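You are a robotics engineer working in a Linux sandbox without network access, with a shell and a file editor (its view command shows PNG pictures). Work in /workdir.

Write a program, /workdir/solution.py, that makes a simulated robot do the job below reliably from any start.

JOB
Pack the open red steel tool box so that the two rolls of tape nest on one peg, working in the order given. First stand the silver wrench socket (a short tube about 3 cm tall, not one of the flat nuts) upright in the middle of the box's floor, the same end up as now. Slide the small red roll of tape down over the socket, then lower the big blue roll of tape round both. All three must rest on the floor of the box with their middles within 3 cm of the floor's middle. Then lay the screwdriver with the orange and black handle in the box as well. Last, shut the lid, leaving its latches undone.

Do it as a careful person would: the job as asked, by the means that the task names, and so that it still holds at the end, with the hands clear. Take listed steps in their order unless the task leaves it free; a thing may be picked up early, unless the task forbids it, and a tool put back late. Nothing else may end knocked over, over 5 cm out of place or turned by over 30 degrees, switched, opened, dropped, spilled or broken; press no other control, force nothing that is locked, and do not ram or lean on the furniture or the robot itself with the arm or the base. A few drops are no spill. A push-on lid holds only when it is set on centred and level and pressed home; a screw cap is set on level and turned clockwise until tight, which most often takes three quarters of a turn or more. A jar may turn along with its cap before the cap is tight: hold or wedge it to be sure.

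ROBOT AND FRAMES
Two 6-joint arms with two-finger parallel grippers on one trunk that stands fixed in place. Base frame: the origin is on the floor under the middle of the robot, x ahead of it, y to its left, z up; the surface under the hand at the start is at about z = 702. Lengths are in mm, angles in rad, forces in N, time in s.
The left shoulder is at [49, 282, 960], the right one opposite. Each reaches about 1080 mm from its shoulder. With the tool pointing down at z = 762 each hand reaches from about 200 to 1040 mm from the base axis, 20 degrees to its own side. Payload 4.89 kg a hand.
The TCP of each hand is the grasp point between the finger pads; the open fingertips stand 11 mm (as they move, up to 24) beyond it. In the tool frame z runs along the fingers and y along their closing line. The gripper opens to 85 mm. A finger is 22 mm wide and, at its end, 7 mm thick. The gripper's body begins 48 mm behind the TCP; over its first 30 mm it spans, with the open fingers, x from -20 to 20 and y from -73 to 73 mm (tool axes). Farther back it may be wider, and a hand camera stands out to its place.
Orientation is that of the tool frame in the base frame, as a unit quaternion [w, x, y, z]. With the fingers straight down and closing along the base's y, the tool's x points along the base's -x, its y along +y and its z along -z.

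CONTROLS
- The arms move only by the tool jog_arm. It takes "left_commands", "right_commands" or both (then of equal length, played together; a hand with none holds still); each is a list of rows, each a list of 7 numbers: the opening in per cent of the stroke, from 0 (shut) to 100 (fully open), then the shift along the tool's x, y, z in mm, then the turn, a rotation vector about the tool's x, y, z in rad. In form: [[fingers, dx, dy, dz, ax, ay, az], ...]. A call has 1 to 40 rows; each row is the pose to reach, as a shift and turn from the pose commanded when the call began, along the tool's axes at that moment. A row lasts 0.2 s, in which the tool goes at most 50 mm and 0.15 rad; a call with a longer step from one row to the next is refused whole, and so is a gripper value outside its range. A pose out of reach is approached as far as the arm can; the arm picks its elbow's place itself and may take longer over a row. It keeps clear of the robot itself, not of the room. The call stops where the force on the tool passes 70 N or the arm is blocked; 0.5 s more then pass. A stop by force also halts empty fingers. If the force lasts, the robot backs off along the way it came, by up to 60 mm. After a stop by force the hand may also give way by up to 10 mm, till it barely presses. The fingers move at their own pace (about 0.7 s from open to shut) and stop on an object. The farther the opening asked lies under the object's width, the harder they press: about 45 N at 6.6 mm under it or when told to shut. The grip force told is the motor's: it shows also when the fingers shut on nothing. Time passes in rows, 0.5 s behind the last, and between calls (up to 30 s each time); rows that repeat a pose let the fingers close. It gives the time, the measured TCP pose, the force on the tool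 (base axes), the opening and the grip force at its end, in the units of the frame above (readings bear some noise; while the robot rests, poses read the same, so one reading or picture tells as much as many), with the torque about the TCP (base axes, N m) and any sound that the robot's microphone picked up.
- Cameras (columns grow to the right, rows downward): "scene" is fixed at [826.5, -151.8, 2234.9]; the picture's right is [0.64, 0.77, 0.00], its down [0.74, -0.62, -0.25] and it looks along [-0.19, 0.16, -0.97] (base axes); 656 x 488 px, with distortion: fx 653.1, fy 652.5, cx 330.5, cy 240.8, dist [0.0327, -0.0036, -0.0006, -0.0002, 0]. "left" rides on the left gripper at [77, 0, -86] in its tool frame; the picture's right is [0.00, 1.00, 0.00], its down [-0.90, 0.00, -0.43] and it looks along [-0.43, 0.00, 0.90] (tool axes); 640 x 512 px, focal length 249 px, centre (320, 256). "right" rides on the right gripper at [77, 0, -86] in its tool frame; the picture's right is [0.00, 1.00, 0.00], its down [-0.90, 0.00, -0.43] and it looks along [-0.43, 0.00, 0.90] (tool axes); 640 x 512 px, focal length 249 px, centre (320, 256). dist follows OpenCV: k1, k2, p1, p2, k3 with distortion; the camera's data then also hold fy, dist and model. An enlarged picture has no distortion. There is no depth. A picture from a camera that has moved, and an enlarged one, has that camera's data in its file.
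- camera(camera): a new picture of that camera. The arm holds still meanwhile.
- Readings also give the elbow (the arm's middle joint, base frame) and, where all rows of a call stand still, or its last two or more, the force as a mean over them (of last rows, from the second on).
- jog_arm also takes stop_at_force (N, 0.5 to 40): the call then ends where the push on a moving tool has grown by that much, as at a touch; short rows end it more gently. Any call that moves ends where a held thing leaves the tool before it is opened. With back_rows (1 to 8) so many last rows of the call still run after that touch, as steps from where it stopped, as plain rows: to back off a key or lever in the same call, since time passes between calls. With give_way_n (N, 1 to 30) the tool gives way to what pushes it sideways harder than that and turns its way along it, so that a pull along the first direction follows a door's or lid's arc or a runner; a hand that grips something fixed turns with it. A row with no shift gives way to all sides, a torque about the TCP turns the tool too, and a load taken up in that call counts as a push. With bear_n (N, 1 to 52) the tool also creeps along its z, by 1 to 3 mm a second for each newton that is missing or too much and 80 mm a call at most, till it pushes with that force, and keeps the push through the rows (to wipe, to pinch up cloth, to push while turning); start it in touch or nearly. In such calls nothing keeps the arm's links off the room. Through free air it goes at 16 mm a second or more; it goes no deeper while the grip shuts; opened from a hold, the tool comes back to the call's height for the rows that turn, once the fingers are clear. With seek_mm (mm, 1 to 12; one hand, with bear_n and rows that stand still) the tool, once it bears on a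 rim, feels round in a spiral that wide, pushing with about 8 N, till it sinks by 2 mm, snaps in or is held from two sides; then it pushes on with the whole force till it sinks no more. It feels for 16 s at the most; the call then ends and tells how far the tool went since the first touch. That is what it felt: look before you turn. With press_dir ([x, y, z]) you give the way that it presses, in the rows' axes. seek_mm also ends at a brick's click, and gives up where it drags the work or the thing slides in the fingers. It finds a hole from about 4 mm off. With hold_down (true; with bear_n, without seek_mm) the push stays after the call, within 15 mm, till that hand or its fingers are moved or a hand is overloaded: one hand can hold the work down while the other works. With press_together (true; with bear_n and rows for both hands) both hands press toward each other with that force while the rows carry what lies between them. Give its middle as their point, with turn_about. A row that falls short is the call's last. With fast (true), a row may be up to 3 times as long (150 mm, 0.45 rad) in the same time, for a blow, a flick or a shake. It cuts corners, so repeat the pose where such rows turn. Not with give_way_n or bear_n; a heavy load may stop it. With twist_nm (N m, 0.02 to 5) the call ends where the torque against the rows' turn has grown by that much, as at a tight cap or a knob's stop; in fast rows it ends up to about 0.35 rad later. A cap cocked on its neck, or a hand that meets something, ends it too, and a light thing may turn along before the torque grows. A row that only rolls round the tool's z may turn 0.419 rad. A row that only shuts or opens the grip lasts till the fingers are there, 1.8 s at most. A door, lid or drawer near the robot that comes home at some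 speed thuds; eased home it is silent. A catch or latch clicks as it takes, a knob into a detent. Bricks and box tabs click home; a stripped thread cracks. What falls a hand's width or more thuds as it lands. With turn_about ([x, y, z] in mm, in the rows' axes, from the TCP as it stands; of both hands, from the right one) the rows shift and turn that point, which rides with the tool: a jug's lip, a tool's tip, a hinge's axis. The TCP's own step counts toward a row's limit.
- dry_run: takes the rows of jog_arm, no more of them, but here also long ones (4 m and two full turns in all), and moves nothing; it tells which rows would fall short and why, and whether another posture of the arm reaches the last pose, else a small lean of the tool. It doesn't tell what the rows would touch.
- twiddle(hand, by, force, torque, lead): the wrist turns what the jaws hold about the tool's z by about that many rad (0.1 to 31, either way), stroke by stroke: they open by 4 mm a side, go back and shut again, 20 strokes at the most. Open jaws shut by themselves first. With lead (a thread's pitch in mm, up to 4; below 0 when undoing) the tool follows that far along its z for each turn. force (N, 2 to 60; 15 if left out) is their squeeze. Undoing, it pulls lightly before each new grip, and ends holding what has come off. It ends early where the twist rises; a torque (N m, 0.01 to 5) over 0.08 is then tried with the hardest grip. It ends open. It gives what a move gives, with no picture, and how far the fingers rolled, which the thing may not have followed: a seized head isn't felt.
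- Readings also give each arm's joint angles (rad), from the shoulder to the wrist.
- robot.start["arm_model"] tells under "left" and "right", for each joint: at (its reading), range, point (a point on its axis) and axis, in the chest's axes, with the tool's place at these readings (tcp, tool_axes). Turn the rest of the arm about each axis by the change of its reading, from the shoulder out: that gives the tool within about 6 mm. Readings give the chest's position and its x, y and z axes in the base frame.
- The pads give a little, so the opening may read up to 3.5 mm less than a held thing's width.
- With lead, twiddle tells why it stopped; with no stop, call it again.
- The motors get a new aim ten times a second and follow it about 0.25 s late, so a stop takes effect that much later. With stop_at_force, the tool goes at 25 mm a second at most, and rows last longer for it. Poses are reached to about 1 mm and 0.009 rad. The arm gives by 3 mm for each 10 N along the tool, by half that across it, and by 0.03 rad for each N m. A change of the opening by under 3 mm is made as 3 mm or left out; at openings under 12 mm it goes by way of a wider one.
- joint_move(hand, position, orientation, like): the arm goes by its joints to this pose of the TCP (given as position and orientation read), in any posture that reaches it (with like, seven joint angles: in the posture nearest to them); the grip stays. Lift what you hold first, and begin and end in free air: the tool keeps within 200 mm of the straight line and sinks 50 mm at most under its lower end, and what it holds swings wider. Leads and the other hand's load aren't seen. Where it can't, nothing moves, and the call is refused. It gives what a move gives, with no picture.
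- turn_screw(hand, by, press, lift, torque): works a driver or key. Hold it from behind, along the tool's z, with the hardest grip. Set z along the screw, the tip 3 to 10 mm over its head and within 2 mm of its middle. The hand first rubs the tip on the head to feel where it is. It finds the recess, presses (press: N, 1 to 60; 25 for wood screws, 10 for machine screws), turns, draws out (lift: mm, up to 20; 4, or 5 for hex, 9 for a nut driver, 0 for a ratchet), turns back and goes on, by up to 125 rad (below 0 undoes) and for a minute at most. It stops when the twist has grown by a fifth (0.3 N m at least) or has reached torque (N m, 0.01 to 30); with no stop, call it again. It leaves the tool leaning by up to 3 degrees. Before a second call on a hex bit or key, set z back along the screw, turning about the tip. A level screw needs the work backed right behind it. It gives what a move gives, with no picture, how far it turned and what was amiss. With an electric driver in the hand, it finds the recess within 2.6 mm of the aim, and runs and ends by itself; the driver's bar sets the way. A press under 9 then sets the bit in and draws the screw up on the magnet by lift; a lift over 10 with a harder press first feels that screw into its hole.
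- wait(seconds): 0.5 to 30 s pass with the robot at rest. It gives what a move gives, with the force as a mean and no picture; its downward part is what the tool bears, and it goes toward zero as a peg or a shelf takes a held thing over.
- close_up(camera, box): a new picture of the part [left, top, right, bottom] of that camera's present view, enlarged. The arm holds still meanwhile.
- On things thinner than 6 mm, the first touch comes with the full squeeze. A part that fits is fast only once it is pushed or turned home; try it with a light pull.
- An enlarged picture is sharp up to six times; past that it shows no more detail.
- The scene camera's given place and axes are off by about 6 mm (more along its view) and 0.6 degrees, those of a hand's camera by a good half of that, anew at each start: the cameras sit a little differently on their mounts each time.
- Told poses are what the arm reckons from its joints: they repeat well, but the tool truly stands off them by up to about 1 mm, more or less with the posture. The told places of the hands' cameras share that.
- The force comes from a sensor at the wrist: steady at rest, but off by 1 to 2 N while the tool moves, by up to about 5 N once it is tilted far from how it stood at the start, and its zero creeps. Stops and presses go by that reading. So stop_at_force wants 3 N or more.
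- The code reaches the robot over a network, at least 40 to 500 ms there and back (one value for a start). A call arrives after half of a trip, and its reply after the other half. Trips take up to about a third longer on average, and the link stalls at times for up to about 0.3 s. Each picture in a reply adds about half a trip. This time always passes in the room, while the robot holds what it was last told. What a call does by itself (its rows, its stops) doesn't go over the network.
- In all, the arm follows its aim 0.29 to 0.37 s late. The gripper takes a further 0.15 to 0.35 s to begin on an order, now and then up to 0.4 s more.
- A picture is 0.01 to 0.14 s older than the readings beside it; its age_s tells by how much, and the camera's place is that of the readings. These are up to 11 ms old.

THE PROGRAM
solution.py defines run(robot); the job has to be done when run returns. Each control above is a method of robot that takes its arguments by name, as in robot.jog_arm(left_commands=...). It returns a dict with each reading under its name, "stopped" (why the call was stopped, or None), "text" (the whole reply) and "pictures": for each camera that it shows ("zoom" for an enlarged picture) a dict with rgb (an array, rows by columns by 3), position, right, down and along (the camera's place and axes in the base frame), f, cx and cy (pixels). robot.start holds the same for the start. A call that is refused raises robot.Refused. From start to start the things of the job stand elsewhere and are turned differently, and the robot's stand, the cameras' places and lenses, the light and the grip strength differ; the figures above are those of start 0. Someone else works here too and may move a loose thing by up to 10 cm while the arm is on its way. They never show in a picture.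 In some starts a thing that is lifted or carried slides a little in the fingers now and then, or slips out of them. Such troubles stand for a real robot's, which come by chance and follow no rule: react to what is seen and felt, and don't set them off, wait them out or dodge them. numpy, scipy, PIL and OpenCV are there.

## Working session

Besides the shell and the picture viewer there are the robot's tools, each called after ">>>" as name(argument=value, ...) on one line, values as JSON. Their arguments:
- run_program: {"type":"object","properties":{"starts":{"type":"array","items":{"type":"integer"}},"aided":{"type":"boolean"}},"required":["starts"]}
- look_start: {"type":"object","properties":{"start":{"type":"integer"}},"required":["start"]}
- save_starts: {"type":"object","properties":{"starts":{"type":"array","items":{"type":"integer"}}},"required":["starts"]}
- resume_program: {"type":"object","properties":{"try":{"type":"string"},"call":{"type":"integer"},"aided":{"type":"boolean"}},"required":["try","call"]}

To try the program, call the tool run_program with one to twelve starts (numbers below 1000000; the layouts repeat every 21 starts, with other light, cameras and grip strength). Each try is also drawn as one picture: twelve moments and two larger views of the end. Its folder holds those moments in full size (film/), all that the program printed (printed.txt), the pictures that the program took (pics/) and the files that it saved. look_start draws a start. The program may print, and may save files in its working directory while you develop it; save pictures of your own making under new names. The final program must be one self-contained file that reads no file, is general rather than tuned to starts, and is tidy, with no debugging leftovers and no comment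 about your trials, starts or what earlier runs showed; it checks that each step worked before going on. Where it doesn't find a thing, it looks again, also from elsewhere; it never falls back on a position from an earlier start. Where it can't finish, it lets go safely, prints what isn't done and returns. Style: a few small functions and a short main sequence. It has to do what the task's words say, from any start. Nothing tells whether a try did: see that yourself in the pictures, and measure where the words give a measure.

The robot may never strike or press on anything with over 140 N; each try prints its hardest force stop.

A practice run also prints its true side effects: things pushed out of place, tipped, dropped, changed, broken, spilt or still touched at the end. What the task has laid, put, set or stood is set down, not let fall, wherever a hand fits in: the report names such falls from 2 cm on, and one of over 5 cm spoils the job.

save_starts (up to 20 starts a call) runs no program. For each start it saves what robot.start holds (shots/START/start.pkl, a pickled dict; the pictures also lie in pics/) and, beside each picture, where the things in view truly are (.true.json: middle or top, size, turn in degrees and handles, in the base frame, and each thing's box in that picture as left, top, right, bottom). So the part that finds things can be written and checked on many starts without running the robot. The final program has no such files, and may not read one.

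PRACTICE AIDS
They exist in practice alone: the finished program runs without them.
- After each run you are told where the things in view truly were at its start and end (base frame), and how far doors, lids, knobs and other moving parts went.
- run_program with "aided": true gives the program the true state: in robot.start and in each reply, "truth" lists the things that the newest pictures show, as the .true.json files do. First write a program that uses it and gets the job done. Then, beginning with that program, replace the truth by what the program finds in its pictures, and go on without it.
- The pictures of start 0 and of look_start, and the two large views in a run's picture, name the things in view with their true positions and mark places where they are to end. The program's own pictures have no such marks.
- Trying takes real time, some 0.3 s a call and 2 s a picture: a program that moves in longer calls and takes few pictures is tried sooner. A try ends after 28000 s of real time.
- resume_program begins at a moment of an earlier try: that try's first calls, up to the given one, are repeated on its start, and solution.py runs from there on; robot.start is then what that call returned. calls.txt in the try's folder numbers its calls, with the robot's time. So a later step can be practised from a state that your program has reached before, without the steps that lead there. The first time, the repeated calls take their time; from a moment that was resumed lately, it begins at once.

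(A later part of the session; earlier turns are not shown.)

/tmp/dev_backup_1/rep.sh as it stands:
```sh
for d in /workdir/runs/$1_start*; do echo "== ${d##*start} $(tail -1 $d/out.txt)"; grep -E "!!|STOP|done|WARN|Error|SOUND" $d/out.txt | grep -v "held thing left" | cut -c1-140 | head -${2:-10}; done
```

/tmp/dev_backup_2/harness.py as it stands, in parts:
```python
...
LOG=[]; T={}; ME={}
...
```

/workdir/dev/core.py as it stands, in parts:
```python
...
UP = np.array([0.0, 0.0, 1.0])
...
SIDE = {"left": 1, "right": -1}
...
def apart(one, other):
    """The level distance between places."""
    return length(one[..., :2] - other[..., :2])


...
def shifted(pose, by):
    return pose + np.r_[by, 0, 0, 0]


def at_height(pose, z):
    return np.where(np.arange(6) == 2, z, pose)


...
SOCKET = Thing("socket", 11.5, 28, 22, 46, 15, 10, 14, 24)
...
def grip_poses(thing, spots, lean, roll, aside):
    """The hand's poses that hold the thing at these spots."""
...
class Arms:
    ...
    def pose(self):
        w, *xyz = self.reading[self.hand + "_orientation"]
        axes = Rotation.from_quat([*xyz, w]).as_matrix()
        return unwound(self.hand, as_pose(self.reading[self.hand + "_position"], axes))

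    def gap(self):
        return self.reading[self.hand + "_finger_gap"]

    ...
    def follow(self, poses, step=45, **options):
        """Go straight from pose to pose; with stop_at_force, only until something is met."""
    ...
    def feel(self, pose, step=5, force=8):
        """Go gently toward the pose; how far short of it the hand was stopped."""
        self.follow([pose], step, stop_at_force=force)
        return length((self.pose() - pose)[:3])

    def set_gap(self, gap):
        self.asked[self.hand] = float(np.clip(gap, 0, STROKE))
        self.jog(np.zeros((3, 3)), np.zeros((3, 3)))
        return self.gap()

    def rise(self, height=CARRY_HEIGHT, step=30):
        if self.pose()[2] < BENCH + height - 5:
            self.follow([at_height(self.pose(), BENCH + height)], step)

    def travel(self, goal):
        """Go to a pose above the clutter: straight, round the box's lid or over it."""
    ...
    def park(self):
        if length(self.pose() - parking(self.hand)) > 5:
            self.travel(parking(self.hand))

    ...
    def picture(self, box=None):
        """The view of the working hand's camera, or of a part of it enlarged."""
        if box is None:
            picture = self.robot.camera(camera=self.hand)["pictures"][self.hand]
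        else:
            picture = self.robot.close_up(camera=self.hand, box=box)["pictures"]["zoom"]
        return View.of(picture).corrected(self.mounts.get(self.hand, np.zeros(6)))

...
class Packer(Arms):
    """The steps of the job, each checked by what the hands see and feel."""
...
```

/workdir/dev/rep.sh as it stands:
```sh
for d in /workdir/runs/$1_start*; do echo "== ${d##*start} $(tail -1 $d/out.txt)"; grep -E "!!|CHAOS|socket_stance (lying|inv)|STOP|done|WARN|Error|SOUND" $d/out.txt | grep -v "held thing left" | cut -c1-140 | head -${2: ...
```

```bash
cd /workdir; sh dev/rep.sh 042 14; for s in 72 73 74 75 76 77 78; do echo == $s; grep -A12 "best_move Move(blue" runs/042_start$s/out.txt | grep -E "best_move|approach|set_gap|set_down|feel" | tail -4| cut -c8-200; done
```

```text
== 72 cpu 90 calls 568
   SOUND heard: thud 119.1
   !! follow: Mishap('a thing slipped out of the fingers') pose [670.8 107.0 882.0 -0.57 -0.01 0.00] gap 0.0 t=119.1
   166 #89 socket_stance lying TRUE [550.0, 186.0, 712.0] tilt 90 yaw -133.0
   SOUND heard: thud 264.6
   !! follow: Mishap('a thing slipped out of the fingers') pose [789.9 188.3 879.9 -0.26 -0.01 0.01] gap 0.0 t=264.6
   SOUND heard: thud 331.5
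   !! follow: Mishap('a thing slipped out of the fingers') pose [758.9 162.7 881.5 -1.05 -0.00 -0.00] gap 0.0 t=331.5
   377 #204 socket_stance lying TRUE [835.0, 261.0, 715.0] tilt 90 yaw -167.0
   452 #240 socket_stance lying TRUE [407.0, -121.0, 712.0] tilt 90 yaw -134.0
   SOUND heard: thud 558.8
   !! follow: Mishap('a thing slipped out of the fingers') pose [662.5 67.0 882.0 -0.50 -0.00 0.00] gap 0.0 t=558.8
   608 #318 socket_stance lying TRUE [650.0, 155.0, 712.0] tilt 90 yaw -153.0
   692 #354 socket_stance lying TRUE [413.0, -184.0, 712.0] tilt 80 yaw -142.0
   SOUND heard: thud 1120.4
== 73 cpu 48 calls 276
   !! follow: Mishap('a thing slipped out of the fingers') pose [287.6 78.9 837.6 3.13 -0.00 -0.00] gap 0.0 t=487.0
   SOUND heard: thud 682.8
done: the box is packed and shut
== 74 cpu 36 calls 235
   SOUND heard: thud 549.4
done: the box is packed and shut
== 75 cpu 38 calls 237
   SOUND heard: thud 533.0
done: the box is packed and shut
== 76 cpu 41 calls 280
   !! take: Mishap('the socket has been moved') pose [277.6 -133.1 786.6 0.53 0.00 -0.00] gap 46.1 t=133.2
   SOUND heard: thud 588.0
done: the box is packed and shut
== 77 cpu 60 calls 431
   SOUND heard: thud 133.2
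   !! follow: Mishap('a thing slipped out of the fingers') pose [332.8 -106.1 882.3 -2.18 -0.00 -0.20] gap 0.0 t=133.2
   !! follow: Mishap('a thing slipped out of the fingers') pose [307.8 -50.0 843.4 -1.04 -0.00 0.00] gap 13.9 t=285.6
   !! follow: Mishap('a thing slipped out of the fingers') pose [637.8 -185.9 882.2 -0.00 0.00 -0.00] gap 0.0 t=425.2
   !! take: Mishap('the blue tape has been moved') pose [623.0 -291.0 808.0 -0.01 -0.00 0.00] gap 39.6 t=499.3
   !! take: Trouble('the blue tape could not be gripped') pose [623.6 -291.7 752.8 -0.00 -0.00 0.00] gap 0.0 t=578.3
   SOUND heard: thud 841.5
done: the box is packed and shut
== 78 cpu 37 calls 235
   SOUND heard: thud 524.6
done: the box is packed and shut
== 72
#476 set_gap [424.1 -350.5 736.5 -1.05 -0.00 0.00] gap 19.2 F [-0.2, -0.2, 0.0] [384.0, -373.0, 715.0]/0 [791.0, 190.0, 714.0]/0 [789.0, 190.0, 719.0]/0
#483 approach [801.8 229.5 762.7 -0.26 0.14 0.00] gap 19.2 F [-0.5, -0.5, -1.5] [791.0, 188.0, 734.0]/8 [791.0, 190.0, 714.0]/0 [789.0, 190.0, 719.0]/0
#486 set_gap [800.9 228.9 752.0 -0.26 0.14 -0.00] gap 33.5 F [-0.6, -0.5, -0.7] [790.0, 189.0, 717.0]/0 [791.0, 190.0, 714.0]/0 [789.0, 190.0, 719.0]/0
#488 set_down [800.9 228.8 792.2 -0.26 0.14 -0.00] gap 33.5 F [-0.6, -0.7, -1.3] [790.0, 189.0, 717.0]/0 [791.0, 190.0, 714.0]/0 [789.0, 190.0, 719.0]/0
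== 73
#147 set_gap [438.5 -259.8 736.9 -1.31 -0.00 0.20] gap 19.6 F [-0.5, -1.0, -0.3] [482.0, -245.0, 715.0]/0 [722.0, 225.0, 714.0]/0 [724.0, 224.0, 719.0]/0
#154 approach [735.4 186.7 763.2 0.25 -0.14 0.20] gap 16.8 F [0.2, -0.1, -1.3] [721.0, 227.0, 735.0]/9 [722.0, 225.0, 714.0]/0 [724.0, 224.0, 719.0]/0
#157 set_gap [735.5 186.6 753.9 0.25 -0.14 0.20] gap 30.8 F [0.8, 0.2, 0.0] [721.0, 225.0, 717.0]/0 [722.0, 225.0, 714.0]/0 [724.0, 224.0, 719.0]/0
#159 set_down [735.0 186.6 794.6 0.25 -0.14 0.20] gap 30.8 F [0.0, -0.1, -0.7] [721.0, 225.0, 717.0]/0 [722.0, 225.0, 714.0]/0 [724.0, 224.0, 719.0]/0
== 74
#143 set_gap [345.8 -304.9 737.2 -2.09 0.00 -0.01] gap 18.4 F [-0.4, 0.1, 0.6] [306.0, -282.0, 715.0]/0 [740.0, 187.0, 714.0]/0 [740.0, 189.0, 719.0]/0
#150 approach [750.8 225.5 761.7 -0.26 0.13 -0.00] gap 18.4 F [-0.5, 0.4, -0.7] [740.0, 184.0, 733.0]/8 [740.0, 187.0, 714.0]/0 [740.0, 189.0, 719.0]/0
#153 set_gap [750.8 225.7 752.6 -0.26 0.15 0.00] gap 32.4 F [-0.5, 0.2, 0.7] [741.0, 185.0, 717.0]/0 [740.0, 187.0, 714.0]/0 [740.0, 189.0, 719.0]/0
#155 set_down [751.4 225.5 792.9 -0.26 0.15 0.00] gap 32.4 F [-0.5, 0.4, -0.3] [741.0, 185.0, 717.0]/0 [740.0, 187.0, 714.0]/0 [740.0, 189.0, 719.0]/0
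== 75
#143 set_gap [441.8 -262.1 737.3 -0.79 0.01 0.00] gap 18.4 F [-0.2, -0.5, 0.3] [409.0, -294.0, 715.0]/0 [738.0, 191.0, 714.0]/0 [738.0, 191.0, 719.0]/0
#150 approach [749.3 228.8 761.5 -0.26 0.15 0.00] gap 18.4 F [-0.8, 0.0, -1.2] [738.0, 188.0, 732.0]/8 [738.0, 191.0, 714.0]/0 [738.0, 191.0, 719.0]/0
#153 set_gap [748.7 229.2 752.5 -0.26 0.14 -0.00] gap 32.8 F [-0.3, 0.0, 0.1] [739.0, 189.0, 717.0]/0 [738.0, 191.0, 714.0]/0 [738.0, 191.0, 719.0]/0
#155 set_down [749.1 229.0 793.6 -0.26 0.14 -0.00] gap 32.8 F [-0.8, -0.1, -0.3] [739.0, 189.0, 717.0]/0 [738.0, 191.0, 714.0]/0 [738.0, 191.0, 719.0]/0
== 76
#186 set_gap [555.6 -319.2 735.8 -0.79 -0.00 -0.00] gap 18.2 F [-0.6, 0.4, 0.1] [522.0, -352.0, 715.0]/0 [741.0, 142.0, 714.0]/0 [740.0, 142.0, 719.0]/0
#193 approach [752.7 180.1 761.7 -0.26 0.14 -0.00] gap 18.2 F [0.2, -0.4, -0.4] [742.0, 139.0, 734.0]/8 [741.0, 142.0, 714.0]/0 [740.0, 142.0, 719.0]/0
#196 set_gap [752.5 180.1 752.1 -0.26 0.14 0.00] gap 32.3 F [0.9, -0.8, 0.1] [741.0, 140.0, 717.0]/0 [741.0, 142.0, 714.0]/0 [740.0, 142.0, 719.0]/0
#198 set_down [752.8 180.3 792.2 -0.26 0.14 0.00] gap 32.6 F [-0.4, -0.1, 0.3] [741.0, 140.0, 717.0]/0 [741.0, 142.0, 714.0]/0 [740.0, 142.0, 719.0]/0
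== 77
#339 set_gap [659.2 -217.1 736.7 -0.78 -0.00 0.00] gap 17.6 F [-0.8, 0.8, 0.7] [626.0, -250.0, 715.0]/0 [689.0, 190.0, 714.0]/0 [689.0, 190.0, 719.0]/0
#346 approach [701.3 228.4 762.9 -0.26 0.14 -0.00] gap 17.6 F [-0.6, 1.5, -0.6] [690.0, 187.0, 734.0]/8 [689.0, 190.0, 714.0]/0 [689.0, 190.0, 719.0]/0
#349 set_gap [700.8 228.7 753.7 -0.27 0.14 -0.00] gap 31.6 F [-0.8, 1.4, 0.9] [691.0, 188.0, 717.0]/0 [689.0, 190.0, 714.0]/0 [689.0, 190.0, 719.0]/0
#351 set_down [700.5 228.8 793.0 -0.27 0.14 -0.00] gap 31.6 F [-0.8, 1.1, -0.1] [691.0, 188.0, 717.0]/0 [689.0, 190.0, 714.0]/0 [689.0, 190.0, 719.0]/0
== 78
#143 set_gap [424.6 -225.3 736.6 -0.79 0.00 -0.01] gap 17.3 F [-0.9, -0.2, 0.3] [392.0, -258.0, 715.0]/0 [743.0, 239.0, 714.0]/0 [741.0, 239.0, 719.0]/0
#150 approach [743.7 278.7 761.1 -0.00 0.14 -0.00] gap 17.3 F [-0.3, -0.1, -1.5] [744.0, 237.0, 733.0]/8 [743.0, 239.0, 714.0]/0 [741.0, 239.0, 719.0]/0
#153 set_gap [743.3 279.5 751.5 0.00 0.14 0.00] gap 31.1 F [-0.2, -0.4, -0.3] [742.0, 238.0, 717.0]/0 [743.0, 239.0, 714.0]/0 [741.0, 239.0, 719.0]/0
#155 set_down [742.9 279.6 791.5 -0.00 0.14 0.00] gap 31.1 F [0.0, -0.5, -1.3] [742.0, 238.0, 717.0]/0 [743.0, 239.0, 714.0]/0 [741.0, 239.0, 719.0]/0
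```

```bash
cd /workdir; grep -vE "refit_box|mount_error|look " runs/042_start72/out.txt | cut -c1-170 | head -120
```

```text
    64 #31 find_box (79.53 Box([793.3 197.2 702.0] -1.4 100.1))
    96 #49 find 4v socket (1.05 [382.5 -89.0 705.0 0.00]) TRUE [383.0, -89.0, 716.0] tilt 0 yaw -48.0
    96 #49 find_socket (3.70 [382.5 -89.0 705.0 0.00]) TRUE [383.0, -89.0, 716.0] tilt 0 yaw -48.0
    96 #49 best_move Move(socket left grip [382.5 -89.0 733.8 4.97 0.00 0.00] rel [789.6 188.9 733.8 6.02 0.00 0.00])
   110 #53 still_there True TRUE [383.0, -89.0, 716.0] tilt 0 yaw -48.0
   115 #55 take gap 24.1 force 25.5
   STOP stopped in row 8 (left hand): the held thing left the tool; the commanded pose is now the measured one
   SOUND heard: thud 119.1
   !! follow: Mishap('a thing slipped out of the fingers') pose [670.8 107.0 882.0 -0.57 -0.01 0.00] gap 0.0 t=119.1
trying again: a thing slipped out of the fingers
   137 #71 count_packed 0
   152 #80 find 4v socket (0.79 [551.1 185.3 705.0 0.00]) TRUE [550.0, 186.0, 712.0] tilt 90 yaw -133.0
   152 #80 find_socket (0.78 [551.1 185.3 705.0 0.00]) TRUE [550.0, 186.0, 712.0] tilt 90 yaw -133.0
   166 #89 find 4v socket (0.95 [549.6 185.3 705.0 0.00]) TRUE [550.0, 186.0, 712.0] tilt 90 yaw -133.0
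   166 #89 find_socket (0.93 [549.6 185.3 705.0 0.00]) TRUE [550.0, 186.0, 712.0] tilt 90 yaw -133.0
   166 #89 socket_stance lying TRUE [550.0, 186.0, 712.0] tilt 90 yaw -133.0
   166 #89 mouth_yaw 2.44 TRUE [550.0, 186.0, 712.0] tilt 90 yaw -133.0
   166 #89 best_move Move(socket left grip [541.1 192.5 733.3 5.59 0.00 -0.61] rel [365.1 -161.6 727.1 5.50 0.00 0.96])
   180 #93 still_there True TRUE [550.0, 186.0, 712.0] tilt 90 yaw -133.0
   186 #95 take gap 24.1 force 25.9
   203 #100 feel short 8.7 at [364.9 -161.6 728.8] F [0.9, -3.0, -1.1]
   224 #116 find 4v socket (0.10 [808.5 228.2 705.0 0.00]) TRUE [349.0, -144.0, 716.0] tilt 0 yaw -167.0
   224 #116 find 4v red tape (0.07 [798.0 218.2 705.0 0.00]) TRUE [525.0, -191.0, 711.0] tilt 0 yaw -79.0
   224 #116 count_packed 0
   241 #125 find 4v socket (1.03 [348.0 -144.5 702.0 0.00]) TRUE [349.0, -144.0, 716.0] tilt 0 yaw -167.0
   241 #125 find_socket (3.99 [348.0 -144.5 702.0 0.00]) TRUE [349.0, -144.0, 716.0] tilt 0 yaw -167.0
   241 #125 socket_stance upright TRUE [349.0, -144.0, 716.0] tilt 0 yaw -167.0
   241 #125 mouth_yaw 0.70 TRUE [349.0, -144.0, 716.0] tilt 0 yaw -167.0
   241 #125 best_move Move(socket left grip [348.0 -144.5 730.8 5.50 0.00 0.00] rel [790.0 189.2 733.8 6.02 0.00 0.00])
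   254 #129 still_there True TRUE [349.0, -144.0, 716.0] tilt 0 yaw -167.0
   259 #131 take gap 20.8 force 25.4
   STOP stopped in row 14 (left hand): the held thing left the tool; the commanded pose is now the measured one
   SOUND heard: thud 264.6
   !! follow: Mishap('a thing slipped out of the fingers') pose [789.9 188.3 879.9 -0.26 -0.01 0.01] gap 0.0 t=264.6
trying again: a thing slipped out of the fingers
   283 #147 count_packed 0
   297 #156 find 4v socket (1.05 [758.4 163.0 705.0 0.00]) TRUE [760.0, 164.0, 719.0] tilt 0 yaw -137.0
   297 #156 find_socket (5.67 [758.4 163.0 705.0 0.00]) TRUE [760.0, 164.0, 719.0] tilt 0 yaw -137.0
   310 #165 find 4v socket (1.06 [758.9 163.0 705.0 0.00]) TRUE [760.0, 164.0, 719.0] tilt 0 yaw -137.0
   310 #165 find_socket (3.85 [758.9 163.0 705.0 0.00]) TRUE [760.0, 164.0, 719.0] tilt 0 yaw -137.0
   310 #165 socket_stance upright TRUE [760.0, 164.0, 719.0] tilt 0 yaw -137.0
   310 #165 mouth_yaw 1.33 TRUE [760.0, 164.0, 719.0] tilt 0 yaw -137.0
   310 #165 best_move Move(socket left grip [758.9 163.0 733.8 5.24 0.00 0.00] rel [789.7 188.8 733.8 4.97 0.00 0.00])
   325 #169 still_there True TRUE [760.0, 164.0, 719.0] tilt 0 yaw -137.0
   330 #171 take gap 23.1 force 25.7
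   STOP stopped in row 6 (left hand): the held thing left the tool; the commanded pose is now the measured one
   SOUND heard: thud 331.5
   !! follow: Mishap('a thing slipped out of the fingers') pose [758.9 162.7 881.5 -1.05 -0.00 -0.00] gap 0.0 t=331.5
trying again: a thing slipped out of the fingers
   349 #186 count_packed 0
   363 #195 find 4v socket (0.82 [834.0 260.1 705.0 0.00]) TRUE [835.0, 261.0, 715.0] tilt 90 yaw -167.0
   363 #195 find_socket (0.77 [834.0 260.1 705.0 0.00]) TRUE [835.0, 261.0, 715.0] tilt 90 yaw -167.0
   377 #204 find 4v socket (0.91 [834.0 260.1 705.0 0.00]) TRUE [835.0, 261.0, 715.0] tilt 90 yaw -167.0
   377 #204 find_socket (0.87 [834.0 260.1 705.0 0.00]) TRUE [835.0, 261.0, 715.0] tilt 90 yaw -167.0
   377 #204 socket_stance lying TRUE [835.0, 261.0, 715.0] tilt 90 yaw -167.0
   377 #204 mouth_yaw 4.89 TRUE [835.0, 261.0, 715.0] tilt 90 yaw -167.0
   377 #204 best_move Move(socket left grip [834.0 260.1 732.8 5.67 0.00 0.00] rel [412.5 -119.0 729.8 5.50 0.00 0.00])
   392 #208 still_there True TRUE [835.0, 261.0, 715.0] tilt 90 yaw -167.0
   398 #210 take gap 20.8 force 25.8
   415 #215 feel short 6.3 at [412.6 -119.2 729.1] F [0.0, -0.2, 0.5]
   436 #231 find 4v socket (0.20 [808.3 226.9 705.0 0.00]) TRUE [407.0, -121.0, 712.0] tilt 90 yaw -134.0
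   436 #231 find 4v red tape (0.07 [797.8 218.4 705.0 0.00]) TRUE [525.0, -191.0, 711.0] tilt 0 yaw -79.0
   436 #231 count_packed 0
   452 #240 find 4v socket (0.92 [406.5 -122.0 702.0 0.00]) TRUE [407.0, -121.0, 712.0] tilt 90 yaw -134.0
   452 #240 find_socket (0.90 [406.5 -122.0 702.0 0.00]) TRUE [407.0, -121.0, 712.0] tilt 90 yaw -134.0
   452 #240 socket_stance lying TRUE [407.0, -121.0, 712.0] tilt 90 yaw -134.0
   452 #240 mouth_yaw 5.45 TRUE [407.0, -121.0, 712.0] tilt 90 yaw -134.0
   452 #240 best_move Move(socket right grip [414.0 -130.3 730.3 8.6 0.00 -0.61] rel [391.9 -203.1 727.1 0.52 0.00 0.96])
   472 #245 still_there True TRUE [407.0, -121.0, 712.0] tilt 90 yaw -134.0
   477 #247 take gap 24.1 force 26.4
   494 #252 feel short 8.2 at [391.6 -202.9 728.3] F [4.0, -1.7, -0.3]
   519 #269 find 4v socket (0.11 [807.5 228.0 705.0 0.00]) TRUE [376.0, -212.0, 716.0] tilt 0 yaw 120.0
   519 #269 find 4v red tape (0.07 [798.0 218.5 705.0 0.00]) TRUE [525.0, -191.0, 711.0] tilt 0 yaw -79.0
   519 #269 count_packed 0
   535 #278 find 4v socket (1.02 [375.0 -213.0 702.0 0.00]) TRUE [376.0, -212.0, 716.0] tilt 0 yaw 120.0
   535 #278 find_socket (4.92 [375.0 -213.0 702.0 0.00]) TRUE [376.0, -212.0, 716.0] tilt 0 yaw 120.0
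   535 #278 socket_stance upright TRUE [376.0, -212.0, 716.0] tilt 0 yaw 120.0
   535 #278 mouth_yaw 5.79 TRUE [376.0, -212.0, 716.0] tilt 0 yaw 120.0
   535 #278 best_move Move(socket left grip [375.0 -213.0 730.8 5.24 0.00 0.00] rel [790.0 189.0 733.8 6.02 0.00 0.00])
   549 #282 still_there True TRUE [376.0, -212.0, 716.0] tilt 0 yaw 120.0
   554 #284 take gap 20.4 force 25.8
   STOP stopped in row 10 (left hand): the held thing left the tool; the commanded pose is now the measured one
   SOUND heard: thud 558.8
   !! follow: Mishap('a thing slipped out of the fingers') pose [662.5 67.0 882.0 -0.50 -0.00 0.00] gap 0.0 t=558.8
trying again: a thing slipped out of the fingers
   577 #300 count_packed 0
   592 #309 find 4v socket (0.38 [669.2 224.6 702.0 0.00]) TRUE [650.0, 155.0, 712.0] tilt 90 yaw -153.0
   592 #309 find_socket (2.26 [649.7 155.1 702.0 2.09]) TRUE [650.0, 155.0, 712.0] tilt 90 yaw -153.0
   608 #318 find 4v socket (0.47 [667.7 90.6 705.0 0.00]) TRUE [650.0, 155.0, 712.0] tilt 90 yaw -153.0
   608 #318 find_socket (2.44 [649.7 155.1 702.0 2.09]) TRUE [650.0, 155.0, 712.0] tilt 90 yaw -153.0
   608 #318 socket_stance lying TRUE [650.0, 155.0, 712.0] tilt 90 yaw -153.0
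   608 #318 mouth_yaw 2.02 TRUE [650.0, 155.0, 712.0] tilt 90 yaw -153.0
   608 #318 best_move Move(socket left grip [638.0 159.1 731.6 5.95 0.00 -0.20] rel [401.8 -172.8 731.6 5.76 0.00 -0.20])
   632 #322 still_there True TRUE [650.0, 155.0, 712.0] tilt 90 yaw -153.0
   637 #324 take gap 27.2 force 26.2
   654 #329 feel short 7.1 at [402.3 -173.0 731.7] F [-0.6, 0.5, 0.8]
   676 #345 find 4v socket (0.11 [807.5 228.0 705.0 0.00]) TRUE [413.0, -184.0, 712.0] tilt 80 yaw -142.0
   676 #345 find 4v red tape (0.07 [798.0 218.0 705.0 0.00]) TRUE [525.0, -191.0, 711.0] tilt 0 yaw -79.0
   676 #345 count_packed 0
   692 #354 find 4v socket (0.94 [412.5 -185.0 705.0 0.00]) TRUE [413.0, -184.0, 712.0] tilt 80 yaw -142.0
   692 #354 find_socket (0.93 [412.5 -185.0 705.0 0.00]) TRUE [413.0, -184.0, 712.0] tilt 80 yaw -142.0
   692 #354 socket_stance lying TRUE [413.0, -184.0, 712.0] tilt 80 yaw -142.0
   692 #354 mouth_yaw 1.95 TRUE [413.0, -184.0, 712.0] tilt 80 yaw -142.0
   692 #354 best_move Move(socket left grip [408.3 -174.7 733.3 5.10 0.00 -0.61] rel [427.9 -133.9 727.1 5.76 0.00 0.96])
   705 #358 still_there True TRUE [413.0, -184.0, 712.0] tilt 80 yaw -142.0
   711 #360 take gap 24.1 force 25.6
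   728 #365 feel short 8.5 at [427.9 -133.9 728.6] F [1.0, -2.3, 1.6]
   750 #381 find 4v socket (0.10 [808.2 228.6 705.0 0.00]) TRUE [408.0, -123.0, 716.0] tilt 0 yaw -61.0
   750 #381 find 4v red tape (0.07 [798.2 218.1 705.0 0.00]) TRUE [525.0, -191.0, 711.0] tilt 0 yaw -79.0
   750 #381 count_packed 0
   766 #390 find 4v socket (1.04 [408.0 -123.5 705.0 0.00]) TRUE [408.0, -123.0, 716.0] tilt 0 yaw -61.0
   766 #390 find_socket (6.46 [408.0 -123.5 705.0 0.00]) TRUE [408.0, -123.0, 716.0] tilt 0 yaw -61.0
   766 #390 socket_stance upright TRUE [408.0, -123.0, 716.0] tilt 0 yaw -61.0
   766 #390 mouth_yaw 0.56 TRUE [408.0, -123.0, 716.0] tilt 0 yaw -61.0
   766 #390 best_move Move(socket left grip [408.0 -123.5 733.8 5.50 0.00 0.00] rel [789.7 189.6 733.8 6.02 0.00 0.00])
   779 #394 still_there True TRUE [408.0, -123.0, 716.0] tilt 0 yaw -61.0
   784 #396 take gap 23.1 force 25.9
   800 #401 feel short 10.7 at [789.9 189.5 737.5] F [0.0, 0.2, 0.3]
   822 #417 find 4v socket (1.01 [788.8 189.4 705.0 0.00]) TRUE [789.0, 190.0, 719.0] tilt 0 yaw -29.0
   822 #417 socket_stance upright TRUE [789.0, 190.0, 719.0] tilt 0 yaw -29.0
```

```bash
cd /workdir; grep -vE "refit_box|mount_error|look " runs/042_start72/out.txt | cut -c1-170 | sed -n '121,175p'; grep -h "side effects" -r runs/*/printed.txt | head -3; ls runs/042_start72
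```

```text
   822 #417 count_packed 1
   828 #419 find 1v red tape (0.48 [528.0 -183.5 702.0 0.00]) TRUE [525.0, -191.0, 711.0] tilt 0 yaw -79.0
   845 #428 find 4v red tape (1.01 [524.5 -191.5 704.0 0.00]) TRUE [525.0, -191.0, 711.0] tilt 0 yaw -79.0
   845 #428 best_move Move(red tape left grip [524.5 -191.5 726.2 5.50 0.00 0.00] rel [788.8 189.4 727.2 6.02 0.00 0.00])
   857 #432 find 1v red tape (1.15 [524.0 -191.5 704.0 0.00]) TRUE [525.0, -191.0, 711.0] tilt 0 yaw -79.0
   857 #432 still_there True TRUE [525.0, -191.0, 711.0] tilt 0 yaw -79.0
   862 #434 take gap 61.6 force 26.1
   873 #438 find 1v red tape (1.50 [787.7 188.3 755.5 0.00]) TRUE [789.0, 189.0, 763.0] tilt 0 yaw -53.0
   880 #441 feel short 9.1 at [790.4 190.0 729.3] F [-0.4, 0.1, 0.3]
   901 #457 find 4v socket (0.26 [815.4 186.1 705.0 0.00]) TRUE [789.0, 190.0, 719.0] tilt 0 yaw -29.0
   901 #457 find 4v red tape (1.02 [789.9 189.6 705.0 0.00]) TRUE [791.0, 190.0, 714.0] tilt 0 yaw -53.0
   901 #457 socket_stance upright TRUE [789.0, 190.0, 719.0] tilt 0 yaw -29.0
   901 #457 find 4v red tape (1.03 [789.9 189.6 706.0 0.00]) TRUE [791.0, 190.0, 714.0] tilt 0 yaw -53.0
   901 #457 count_packed 2
   907 #459 find 1v blue tape (0.68 [388.0 -366.0 702.0 0.00]) TRUE [385.0, -374.0, 714.0] tilt 0 yaw -25.0
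   924 #468 find 4v blue tape (1.41 [384.0 -374.0 702.0 0.00]) TRUE [385.0, -374.0, 714.0] tilt 0 yaw -25.0
   924 #468 best_move Move(blue tape left grip [424.7 -350.5 735.9 5.24 0.00 0.00] rel [802.1 235.0 738.9 6.02 0.00 0.00])
   943 #473 find 1v blue tape (1.36 [384.5 -374.5 702.0 0.00]) TRUE [385.0, -374.0, 714.0] tilt 0 yaw -25.0
   943 #473 still_there True TRUE [385.0, -374.0, 714.0] tilt 0 yaw -25.0
   948 #476 set_gap [424.1 -350.5 736.5 -1.05 -0.00 0.00] gap 19.2 F [-0.2, -0.2, 0.0] [384.0, -373.0, 715.0]/0 [791.0, 190.0, 714.0]/0 [789.0, 190.0, 719.0]/0
   948 #476 take gap 19.2 force 26.1
   959 #480 find 1v blue tape (1.08 [789.8 189.3 754.4 0.00]) TRUE [791.0, 190.0, 766.0] tilt 1 yaw 20.0
   963 #483 approach [801.8 229.5 762.7 -0.26 0.14 0.00] gap 19.2 F [-0.5, -0.5, -1.5] [791.0, 188.0, 734.0]/8 [791.0, 190.0, 714.0]/0 [789.0, 190.0, 719.0]/0
   968 #486 set_gap [800.9 228.9 752.0 -0.26 0.14 -0.00] gap 33.5 F [-0.6, -0.5, -0.7] [790.0, 189.0, 717.0]/0 [791.0, 190.0, 714.0]/0 [789.0, 190.0, 719.0]/0
   970 #488 set_down [800.9 228.8 792.2 -0.26 0.14 -0.00] gap 33.5 F [-0.6, -0.7, -1.3] [790.0, 189.0, 717.0]/0 [791.0, 190.0, 714.0]/0 [789.0, 190.0, 719.0]/0
   988 #502 find 4v socket (0.18 [791.0 221.4 705.0 0.00]) TRUE [789.0, 190.0, 719.0] tilt 0 yaw -29.0
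   988 #502 find 4v red tape (1.00 [790.5 189.4 705.0 0.00]) TRUE [791.0, 190.0, 714.0] tilt 0 yaw -53.0
   988 #502 socket_stance upright TRUE [789.0, 190.0, 719.0] tilt 0 yaw -29.0
   988 #502 find 4v red tape (1.01 [790.5 189.4 706.0 0.00]) TRUE [791.0, 190.0, 714.0] tilt 0 yaw -53.0
   988 #502 find 4v blue tape (1.45 [789.5 188.4 707.0 0.00]) TRUE [790.0, 189.0, 717.0] tilt 0 yaw 20.0
   988 #502 count_packed 3
   994 #504 find 1v screwdriver (0.71 [357.5 -20.5 702.0 -0.04]) TRUE [408.0, -30.0, 717.0] tilt 0 yaw -2.0
  1013 #513 find 4v screwdriver (0.92 [355.0 -29.0 701.0 -0.04]) TRUE [408.0, -30.0, 717.0] tilt 0 yaw -2.0
  1013 #513 best_move Move(screwdriver left grip [355.0 -29.0 728.1 3.10 -0.00 0.00] rel [772.3 310.3 732.1 7.3 0.00 0.00])
  1029 #517 find 1v screwdriver (0.76 [352.0 -29.0 701.0 -0.04]) TRUE [408.0, -30.0, 717.0] tilt 0 yaw -2.0
  1029 #517 still_there True TRUE [408.0, -30.0, 717.0] tilt 0 yaw -2.0
  1035 #519 take gap 33.1 force 26.2
  1055 #524 feel short 6.9 at [772.2 310.2 732.0] F [-0.4, 0.0, 0.8]
  1076 #540 find 4v socket (0.18 [791.2 221.7 705.0 0.00]) TRUE [789.0, 190.0, 719.0] tilt 0 yaw -29.0
  1076 #540 find 4v red tape (1.00 [790.2 189.2 705.0 0.00]) TRUE [791.0, 190.0, 714.0] tilt 0 yaw -53.0
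  1076 #540 socket_stance upright TRUE [789.0, 190.0, 719.0] tilt 0 yaw -29.0
  1076 #540 find 4v red tape (1.01 [790.2 189.2 707.0 0.00]) TRUE [791.0, 190.0, 714.0] tilt 0 yaw -53.0
  1076 #540 find 4v blue tape (1.44 [789.2 188.2 707.0 0.00]) TRUE [790.0, 189.0, 717.0] tilt 0 yaw 20.0
  1076 #540 find 4v screwdriver (0.85 [774.2 307.7 707.0 4.18]) TRUE [746.0, 264.0, 720.0] tilt 0 yaw -121.0
  1076 #540 count_packed 4
  1093 #549 plan_lid left[724.5 366.6 820.5 0.58 -0.82 0.09]
   SOUND heard: thud 1120.4
  1137 #567 lid_is_shut True
done: the box is packed and shut
cpu 90 calls 568
calls.txt
film
film.png
log.pkl
out.txt
pics
printed.txt
solution.py
```

View /workdir/runs/042_start72/film.png

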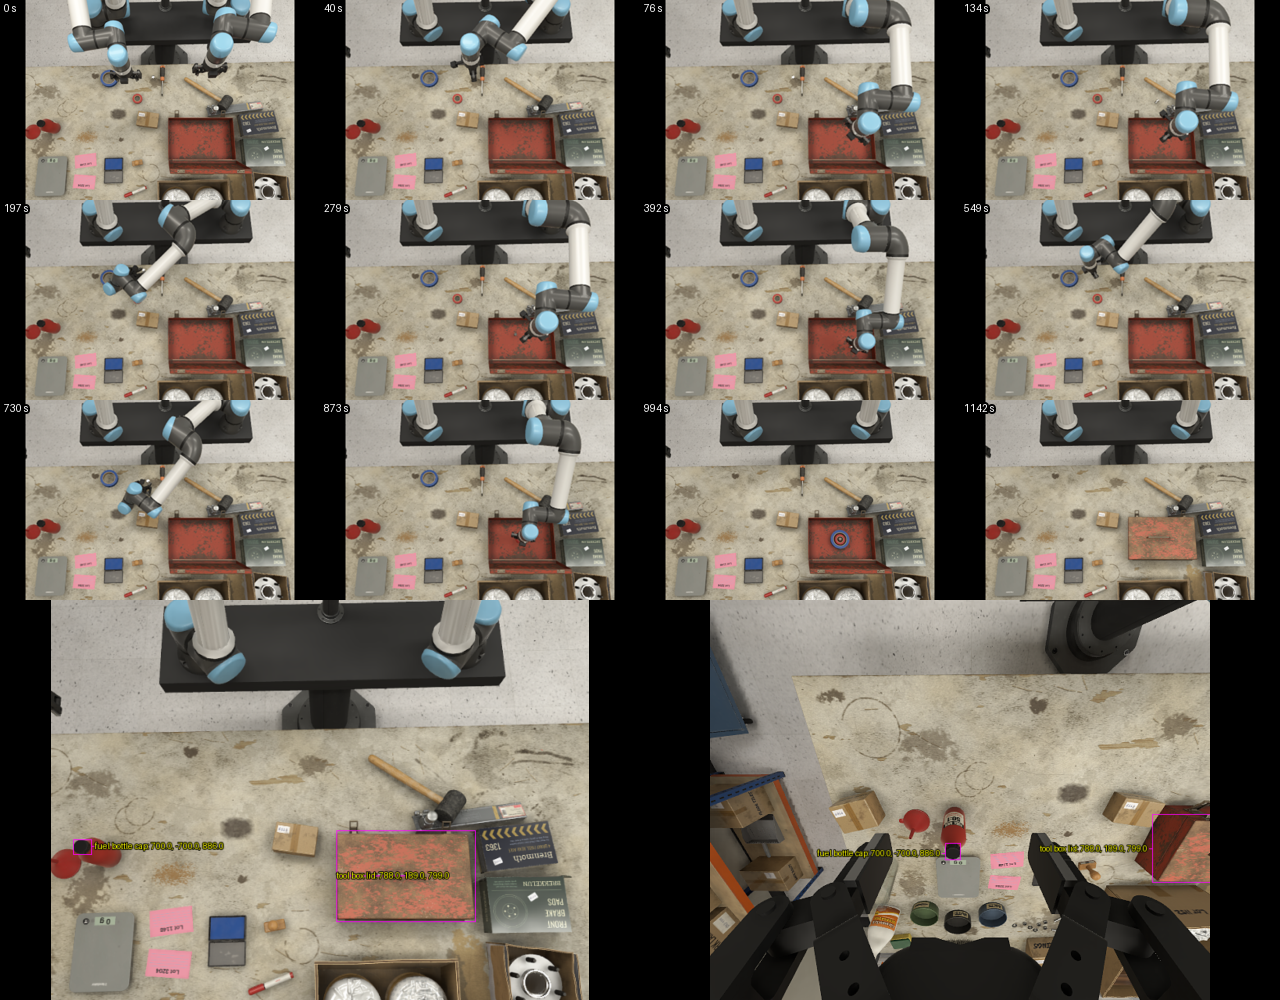

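```bash
cd /workdir; cat > solution.py <<'E'
def run(robot):
    print(robot.start['text'])
    robot.wait(seconds=2)
E
```

```text
(no output)
```

>>> resume_program(try="042_start72", call=147)

```text
start 72: the program ran to its end; ended at 285 s after 1 calls; force stops 0; side effects: socket was dropped, not set down; picture: runs/043_start72/film.png
truly, at the start (base frame, mm): socket middle [383.0, -89.0, 716.0], turned -48.0 degrees; red tool box top [789.0, 189.0, 705.0], turned -91.0 degrees; insulating tape middle [525.0, -191.0, 711.0], turned -79.0 degrees; masking tape middle [385.0, -374.0, 714.0], turned -25.0 degrees; cross screwdriver middle [408.0, -30.0, 717.0], turned -2.0 degrees; tool box lid middle [955.0, 185.0, 896.0], turned to 100.0 degrees (shut 0.0, open 100.0); crimper anvil middle [624.0, 276.0, 819.0], slid to -0.0 (shut 0.0, open 11.0); spark plugs carton middle [665.0, -125.0, 729.0], turned -99.0 degrees; right tool box latch middle [642.0, 53.0, 752.0], turned to 60.0 degrees (shut 0.0, open 60.0)
truly, at the end (base frame, mm): socket middle [760.0, 164.0, 719.0], turned -137.0 degrees; red tool box top [789.0, 189.0, 705.0], turned -91.0 degrees; insulating tape middle [525.0, -191.0, 711.0], turned -79.0 degrees; masking tape middle [385.0, -374.0, 714.0], turned -25.0 degrees; cross screwdriver middle [408.0, -30.0, 717.0], turned -2.0 degrees; tool box lid middle [955.0, 185.0, 896.0], turned to 100.0 degrees (shut 0.0, open 100.0); crimper anvil middle [624.0, 276.0, 819.0], slid to -0.0 (shut 0.0, open 11.0); red tool box middle [789.0, 189.0, 740.0], turned -91.0 degrees; left tool box latch middle [649.0, 332.0, 754.0], turned to 55.3 degrees (shut 0.0, open 60.0); right tool box latch middle [642.0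, 53.0, 752.0], turned to 60.0 degrees (shut 0.0, open 60.0); fuel bottle cap middle [700.0, -700.0, 886.0], turned -90.0 degrees; crimper jaws middle [588.0, 272.0, 728.0], turned to -0.0 degrees (shut 0.0, open 6.0); corner bead crimper middle [604.0, 416.0, 746.0], turned -84.0 degrees; rubber mallet middle [494.0, 247.0, 732.0], turned -127.0 degrees; white hub carton right flap middle [1066.0, 423.0, 827.0], turned to 175.0 degrees (shut -90.0, open 176.0)
truly, parts that move: tool box lid turns from 0 (shut) to 100 (open) degrees: 100 at the start, 100 to 100 on the way, 100 at the end; crimper anvil slides from 0 (shut) to 11 (open) mm: -0 at the start, -0 to -0 on the way, -0 at the end; right tool box latch turns from 0 (shut) to 60 (open) degrees: 60 at the start, 60 to 60 on the way, 60 at the end; left tool box latch turns from 0 (shut) to 60 (open) degrees: 55.3 at the start, 55.3 to 55.3 on the way, 55.3 at the end; crimper jaws turns from 0 (shut) to 6 (open) degrees: -0 at the start, -0 to -0 on the way, -0 at the end; white hub carton right flap turns from -90 (shut) to 176 (open) degrees: 175 at the start, 175 to 175 on the way, 175 at the end; blue brake pad box lid turns from 0 (shut) to 150 (open) degrees: -0 at the start, -0 to -0 on the way, -0 at the end
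2.35 times; it has an f, cx and cy of its own
```

>>> resume_program(try="042_start72", call=172)

```text
start 72: the program ran to its end; ended at 334 s after 1 calls; force stops 0; side effects: socket is still touched; picture: runs/044_start72/film.png
truly, at the start (base frame, mm): socket middle [383.0, -89.0, 716.0], turned -48.0 degrees; red tool box top [789.0, 189.0, 705.0], turned -91.0 degrees; insulating tape middle [525.0, -191.0, 711.0], turned -79.0 degrees; masking tape middle [385.0, -374.0, 714.0], turned -25.0 degrees; cross screwdriver middle [408.0, -30.0, 717.0], turned -2.0 degrees; tool box lid middle [955.0, 185.0, 896.0], turned to 100.0 degrees (shut 0.0, open 100.0); crimper anvil middle [624.0, 276.0, 819.0], slid to -0.0 (shut 0.0, open 11.0); spark plugs carton middle [665.0, -125.0, 729.0], turned -99.0 degrees; right tool box latch middle [642.0, 53.0, 752.0], turned to 60.0 degrees (shut 0.0, open 60.0)
truly, at the end (base frame, mm): socket middle [759.0, 163.0, 867.0], turned -136.0 degrees; red tool box top [789.0, 189.0, 705.0], turned -91.0 degrees; insulating tape middle [525.0, -191.0, 711.0], turned -79.0 degrees; masking tape middle [385.0, -374.0, 714.0], turned -25.0 degrees; cross screwdriver middle [408.0, -30.0, 717.0], turned -2.0 degrees; tool box lid middle [955.0, 185.0, 896.0], turned to 100.0 degrees (shut 0.0, open 100.0); red tool box middle [789.0, 189.0, 740.0], turned -91.0 degrees; crimper anvil middle [624.0, 276.0, 819.0], slid to -0.0 (shut 0.0, open 11.0); right tool box latch middle [642.0, 53.0, 752.0], turned to 60.0 degrees (shut 0.0, open 60.0); left tool box latch middle [649.0, 332.0, 754.0], turned to 55.4 degrees (shut 0.0, open 60.0); crimper jaws middle [588.0, 272.0, 728.0], turned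 to -0.0 degrees (shut 0.0, open 6.0); rubber mallet middle [494.0, 247.0, 732.0], turned -127.0 degrees; corner bead crimper middle [604.0, 416.0, 746.0], turned -84.0 degrees; spark plugs carton middle [665.0, -125.0, 729.0], turned -99.0 degrees; wrapped lamp shade middle [1135.0, 203.0, 782.0], turned -90.0 degrees; blue brake pad box lid middle [683.0, 537.0, 756.0], turned to -0.0 degrees (shut 0.0, open 150.0)
truly, parts that move: tool box lid turns from 0 (shut) to 100 (open) degrees: 100 at the start, 100 to 100 on the way, 100 at the end; crimper anvil slides from 0 (shut) to 11 (open) mm: -0 at the start, -0 to -0 on the way, -0 at the end; right tool box latch turns from 0 (shut) to 60 (open) degrees: 60 at the start, 60 to 60 on the way, 60 at the end; left tool box latch turns from 0 (shut) to 60 (open) degrees: 55.3 at the start, 55.3 to 55.4 on the way, 55.4 at the end; crimper jaws turns from 0 (shut) to 6 (open) degrees: -0 at the start, -0 to -0 on the way, -0 at the end; white hub carton right flap turns from -90 (shut) to 176 (open) degrees: 175 at the start, 175 to 175 on the way, 175 at the end; blue brake pad box lid turns from 0 (shut) to 150 (open) degrees: -0 at the start, -0 to -0 on the way, -0 at the end
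time: 331.7
left_position: [759.2, 162.9, 882.0]
left_orientation: [0.001, 0.501, 0.866, -0.002]
left_force: [-0.1, -0.2, -0.4]
left_ft_torque: [0.03, 0.0, -0.01]
left_finger_gap: 23.1
left_grip_force: 25.7
left_joint angles: [0.169, 0.703, 0.0, 1.288, 1.99, 1.566, -0.88]
left_elbow: [330.0, 366.8, 1283.9]
right_position: [441.3, -680.1, 1200.0]
right_orientation: [-0.004, -0.001, 1.0, 0.002]
right_force: [0.9, 0.1, 0.1]
right_ft_torque: [-0.05, 0.12, -0.01]
right_finger_gap: 85.2
right_grip_force: 0.0
right_joint angles: [-0.892, -0.103, 0.0, 1.52, 1.41, 1.574, -0.894]
right_elbow: [37.9, -382.1, 1383.0]
left joints allow a turn about the tool's z of: [2.094, -3.84]
chest position: [-0.1, 0.0, 960.0]
chest axes: [[1.0, 0.0, 0.0], [0.0, 1.0, 0.0], [0.0, 0.0, 1.0]]
```

>>> resume_program(try="042_start72", call=269)

```text
start 72: the program ran to its end; ended at 525 s after 1 calls; force stops 0; side effects: socket tipped; socket was dropped, not set down; socket was let fall 14 cm into its place; picture: runs/045_start72/film.png
truly, at the start (base frame, mm): socket middle [383.0, -89.0, 716.0], turned -48.0 degrees; red tool box top [789.0, 189.0, 705.0], turned -91.0 degrees; insulating tape middle [525.0, -191.0, 711.0], turned -79.0 degrees; masking tape middle [385.0, -374.0, 714.0], turned -25.0 degrees; cross screwdriver middle [408.0, -30.0, 717.0], turned -2.0 degrees; tool box lid middle [955.0, 185.0, 896.0], turned to 100.0 degrees (shut 0.0, open 100.0); crimper anvil middle [624.0, 276.0, 819.0], slid to -0.0 (shut 0.0, open 11.0); spark plugs carton middle [665.0, -125.0, 729.0], turned -99.0 degrees; right tool box latch middle [642.0, 53.0, 752.0], turned to 60.0 degrees (shut 0.0, open 60.0)
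truly, at the end (base frame, mm): socket middle [748.0, 147.0, 715.0], turned -52.0 degrees; red tool box top [789.0, 189.0, 705.0], turned -91.0 degrees; insulating tape middle [525.0, -191.0, 711.0], turned -79.0 degrees; masking tape middle [385.0, -374.0, 714.0], turned -25.0 degrees; cross screwdriver middle [408.0, -30.0, 717.0], turned -2.0 degrees; tool box lid middle [955.0, 185.0, 896.0], turned to 100.0 degrees (shut 0.0, open 100.0); crimper anvil middle [624.0, 276.0, 819.0], slid to -0.0 (shut 0.0, open 11.0); red tool box middle [789.0, 189.0, 740.0], turned -91.0 degrees; left tool box latch middle [649.0, 332.0, 754.0], turned to 55.4 degrees (shut 0.0, open 60.0); right tool box latch middle [642.0, 53.0, 752.0], turned to 60.0 degrees (shut 0.0, open 60.0); fuel bottle cap middle [700.0, -700.0, 886.0], turned -90.0 degrees; crimper jaws middle [588.0, 272.0, 728.0], turned to -0.0 degrees (shut 0.0, open 6.0); corner bead crimper middle [604.0, 416.0, 746.0], turned -84.0 degrees; rubber mallet middle [494.0, 247.0, 732.0], turned -127.0 degrees; white hub carton right flap middle [1066.0, 423.0, 827.0], turned to 175.0 degrees (shut -90.0, open 176.0)
truly, parts that move: tool box lid turns from 0 (shut) to 100 (open) degrees: 100 at the start, 100 to 100 on the way, 100 at the end; crimper anvil slides from 0 (shut) to 11 (open) mm: -0 at the start, -0 to -0 on the way, -0 at the end; right tool box latch turns from 0 (shut) to 60 (open) degrees: 60 at the start, 60 to 60 on the way, 60 at the end; blue brake pad box lid turns from 0 (shut) to 150 (open) degrees: -0 at the start, -0 to -0 on the way, -0 at the end; white hub carton right flap turns from -90 (shut) to 176 (open) degrees: 175 at the start, 175 to 175 on the way, 175 at the end; green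 brake pad box lid turns from 0 (shut) to 150 (open) degrees: -0 at the start, -0 to -0 on the way, -0 at the end; left tool box latch turns from 0 (shut) to 60 (open) degrees: 55.4 at the start, 55.4 to 55.4 on the way, 55.4 at the end; crimper jaws turns from 0 (shut) to 6 (open) degrees: -0 at the start, -0 to -0 on the way, -0 at the end
2.35 times; it has an f, cx and cy of its own
```

```bash
cd /workdir; sed -n 169,175p runs/042_start72/calls.txt; sed -n 169,175p runs/044_start72/calls.txt; python - <<'E'
import glob,re,collections
rows=[]
for fn in sorted(glob.glob('runs/*/out.txt')):
    L=open(fn).read().split('\n'); th=None
    for i,l in enumerate(L):
        m=re.search(r'best_move Move\((\S+)',l)
        if m: th=m[1]
        m=re.search(r'take gap ([\d.]+)',l)
        if m and th=='socket':
            nxt=L[i+1:i+6]; txt=''
            for n in nxt:
                if 'count_packed' in n or ' look ' in n: break
                txt+=n+'\n'
            rows.append((float(m[1]),'left the tool' in txt,'CHAOS' in txt,fn[5:-8],re.findall(r'pose \[(.*?)\]',txt)))
c=collections.Counter((round(g*2)/2) for g,s,ch,*_ in rows if not ch); d=collections.Counter((round(g*2)/2) for g,s,ch,*_ in rows if s and not ch)
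for k in sorted(c): print(k,c[k],d[k])
for r in rows:
    if r[1] and not r[2]: print(r)
E
```

```text
169 324.8 s camera
170 328.1 s jog_arm
171 329.8 s jog_arm
172 331.5 s jog_arm
173 333.6 s jog_arm
174 335.5 s jog_arm
175 338.6 s jog_arm
169 324.8 s camera
170 328.1 s jog_arm
171 329.8 s jog_arm
172 331.7 s jog_arm
173 334.2 s wait
18.5 4 2
20.5 6 1
21.0 28 1
22.5 2 1
23.0 11 3
23.5 8 2
24.0 56 5
24.5 2 0
27.0 1 0
27.5 1 0
28.0 19 6
(18.4, True, False, '012_start24', ['488.4 -132.7 769.9 -1.58 0.00 0.97'])
(18.4, True, False, '012_start24', ['465.5 -67.7 881.0 -1.37 -0.00 -0.22'])
(23.1, True, False, '017_start62', ['689.7 239.8 790.6 -0.26 -0.00 -0.00'])
(22.7, True, False, '023_start2', ['738.4 190.3 769.4 0.53 -0.00 -0.10'])
(24.0, True, False, '023_start2', ['383.5 21.8 881.1 -0.48 0.01 0.80'])
(23.5, True, False, '026_start14', ['521.5 54.6 882.8 -1.43 -0.01 -0.21'])
(28.1, True, False, '028_start14', ['312.5 -199.9 820.8 -1.31 0.00 -0.00'])
(28.1, True, False, '028_start14', ['364.0 -260.0 881.8 -0.94 0.00 0.00'])
(28.1, True, False, '028_start14', ['333.7 -230.9 838.5 -0.39 0.00 -0.00'])
(28.1, True, False, '028_start14', ['354.7 -256.3 838.8 -1.01 -0.01 0.00'])
(28.1, True, False, '028_start14', ['367.7 -260.9 846.2 -0.73 0.00 -0.00'])
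(28.1, True, False, '028_start14', ['310.7 -195.0 868.8 -1.31 -0.01 -0.01'])
(22.9, True, False, '033_start14', ['307.9 -196.8 881.8 -1.30 -0.00 -0.00'])
(24.1, True, False, '033_start14', ['272.3 -102.9 881.9 -3.28 0.00 -0.61'])
(24.1, True, False, '033_start14', ['338.2 -168.1 742.8 -1.05 -0.00 -0.61'])
(24.1, True, False, '033_start14', ['306.9 -138.7 826.0 -0.07 -0.00 -0.61'])
(24.1, True, False, '042_start72', ['670.8 107.0 882.0 -0.57 -0.01 0.00'])
(20.8, True, False, '042_start72', ['789.9 188.3 879.9 -0.26 -0.01 0.01'])
(23.1, True, False, '042_start72', ['758.9 162.7 881.5 -1.05 -0.00 -0.00'])
(20.4, True, False, '042_start72', ['662.5 67.0 882.0 -0.50 -0.00 0.00'])
(23.6, True, False, '042_start77', ['332.8 -106.1 882.3 -2.18 -0.00 -0.20'])
```

```bash
cd /workdir; cat > dev/exp4.py <<'E'
"""grip the socket at known angles to its flats, carry it and see whether it stays"""
import harness,core,random
from core import *
from harness import T,f,ME
def main(robot):
    p=core.Packer(robot)
    for p.hand in SIDE: p.park()
    p.hand='right'; robot.camera(camera='scene'); home=np.array(T['socket']['centre'],float)
    p.set_gap(46); p.travel(np.r_[home[:2],882,0,0,0])
    for k in range(45):
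        p.picture(); t=T['socket']; c=np.array(t['centre'],float)
        if t['tilt']>5 and t['tilt']<175 or apart(c,home)>60: print('END',t); break
        off=random.choice([0,8,12,16,20,24,30]); yaw=np.radians((t['yaw']+off+30)%60-30)
        g=grip_poses(SOCKET,np.r_[c[:2],702,yaw],0,0,0)
        p.follow([shifted(g,30*UP)],30); p.follow([g],8); g0=p.set_gap(0); p.picture(); y1=T['socket']['yaw']
        p.load=np.zeros((1,4))
        try:
            gs=[]
            p.rise(); gs.append(p.gap())
            p.follow([at_height(g,882)+[100,60,0,.6,0,0],at_height(g,882)]); gs.append(p.gap())
            p.follow([shifted(g,20*UP)],30); p.picture(); dz=T['socket']['centre'][2]-c[2]-(p.pose()-g)[2]
            p.feel(shifted(g,(-dz-2)*UP),step=3,force=5)
            print('CYCLE',off,'turned',(y1-t['yaw']+30)%60-30,'gap',g0,gs,'slid',round(dz,1))
        except Trouble as e: print('CYCLE',off,'turned',(y1-t['yaw']+30)%60-30,'gap',g0,gs,'LOST')
        p.load=None; p.set_gap(46); p.follow([at_height(p.pose(),790)],30)
    harness.LOG[:]=[]
E
cat > solution.py <<'E'
import sys; sys.path.insert(0,'/workdir/dev'); import harness, exp4
def run(robot): harness.run(robot, exp4.main)
E
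```

```text
(no output)
```

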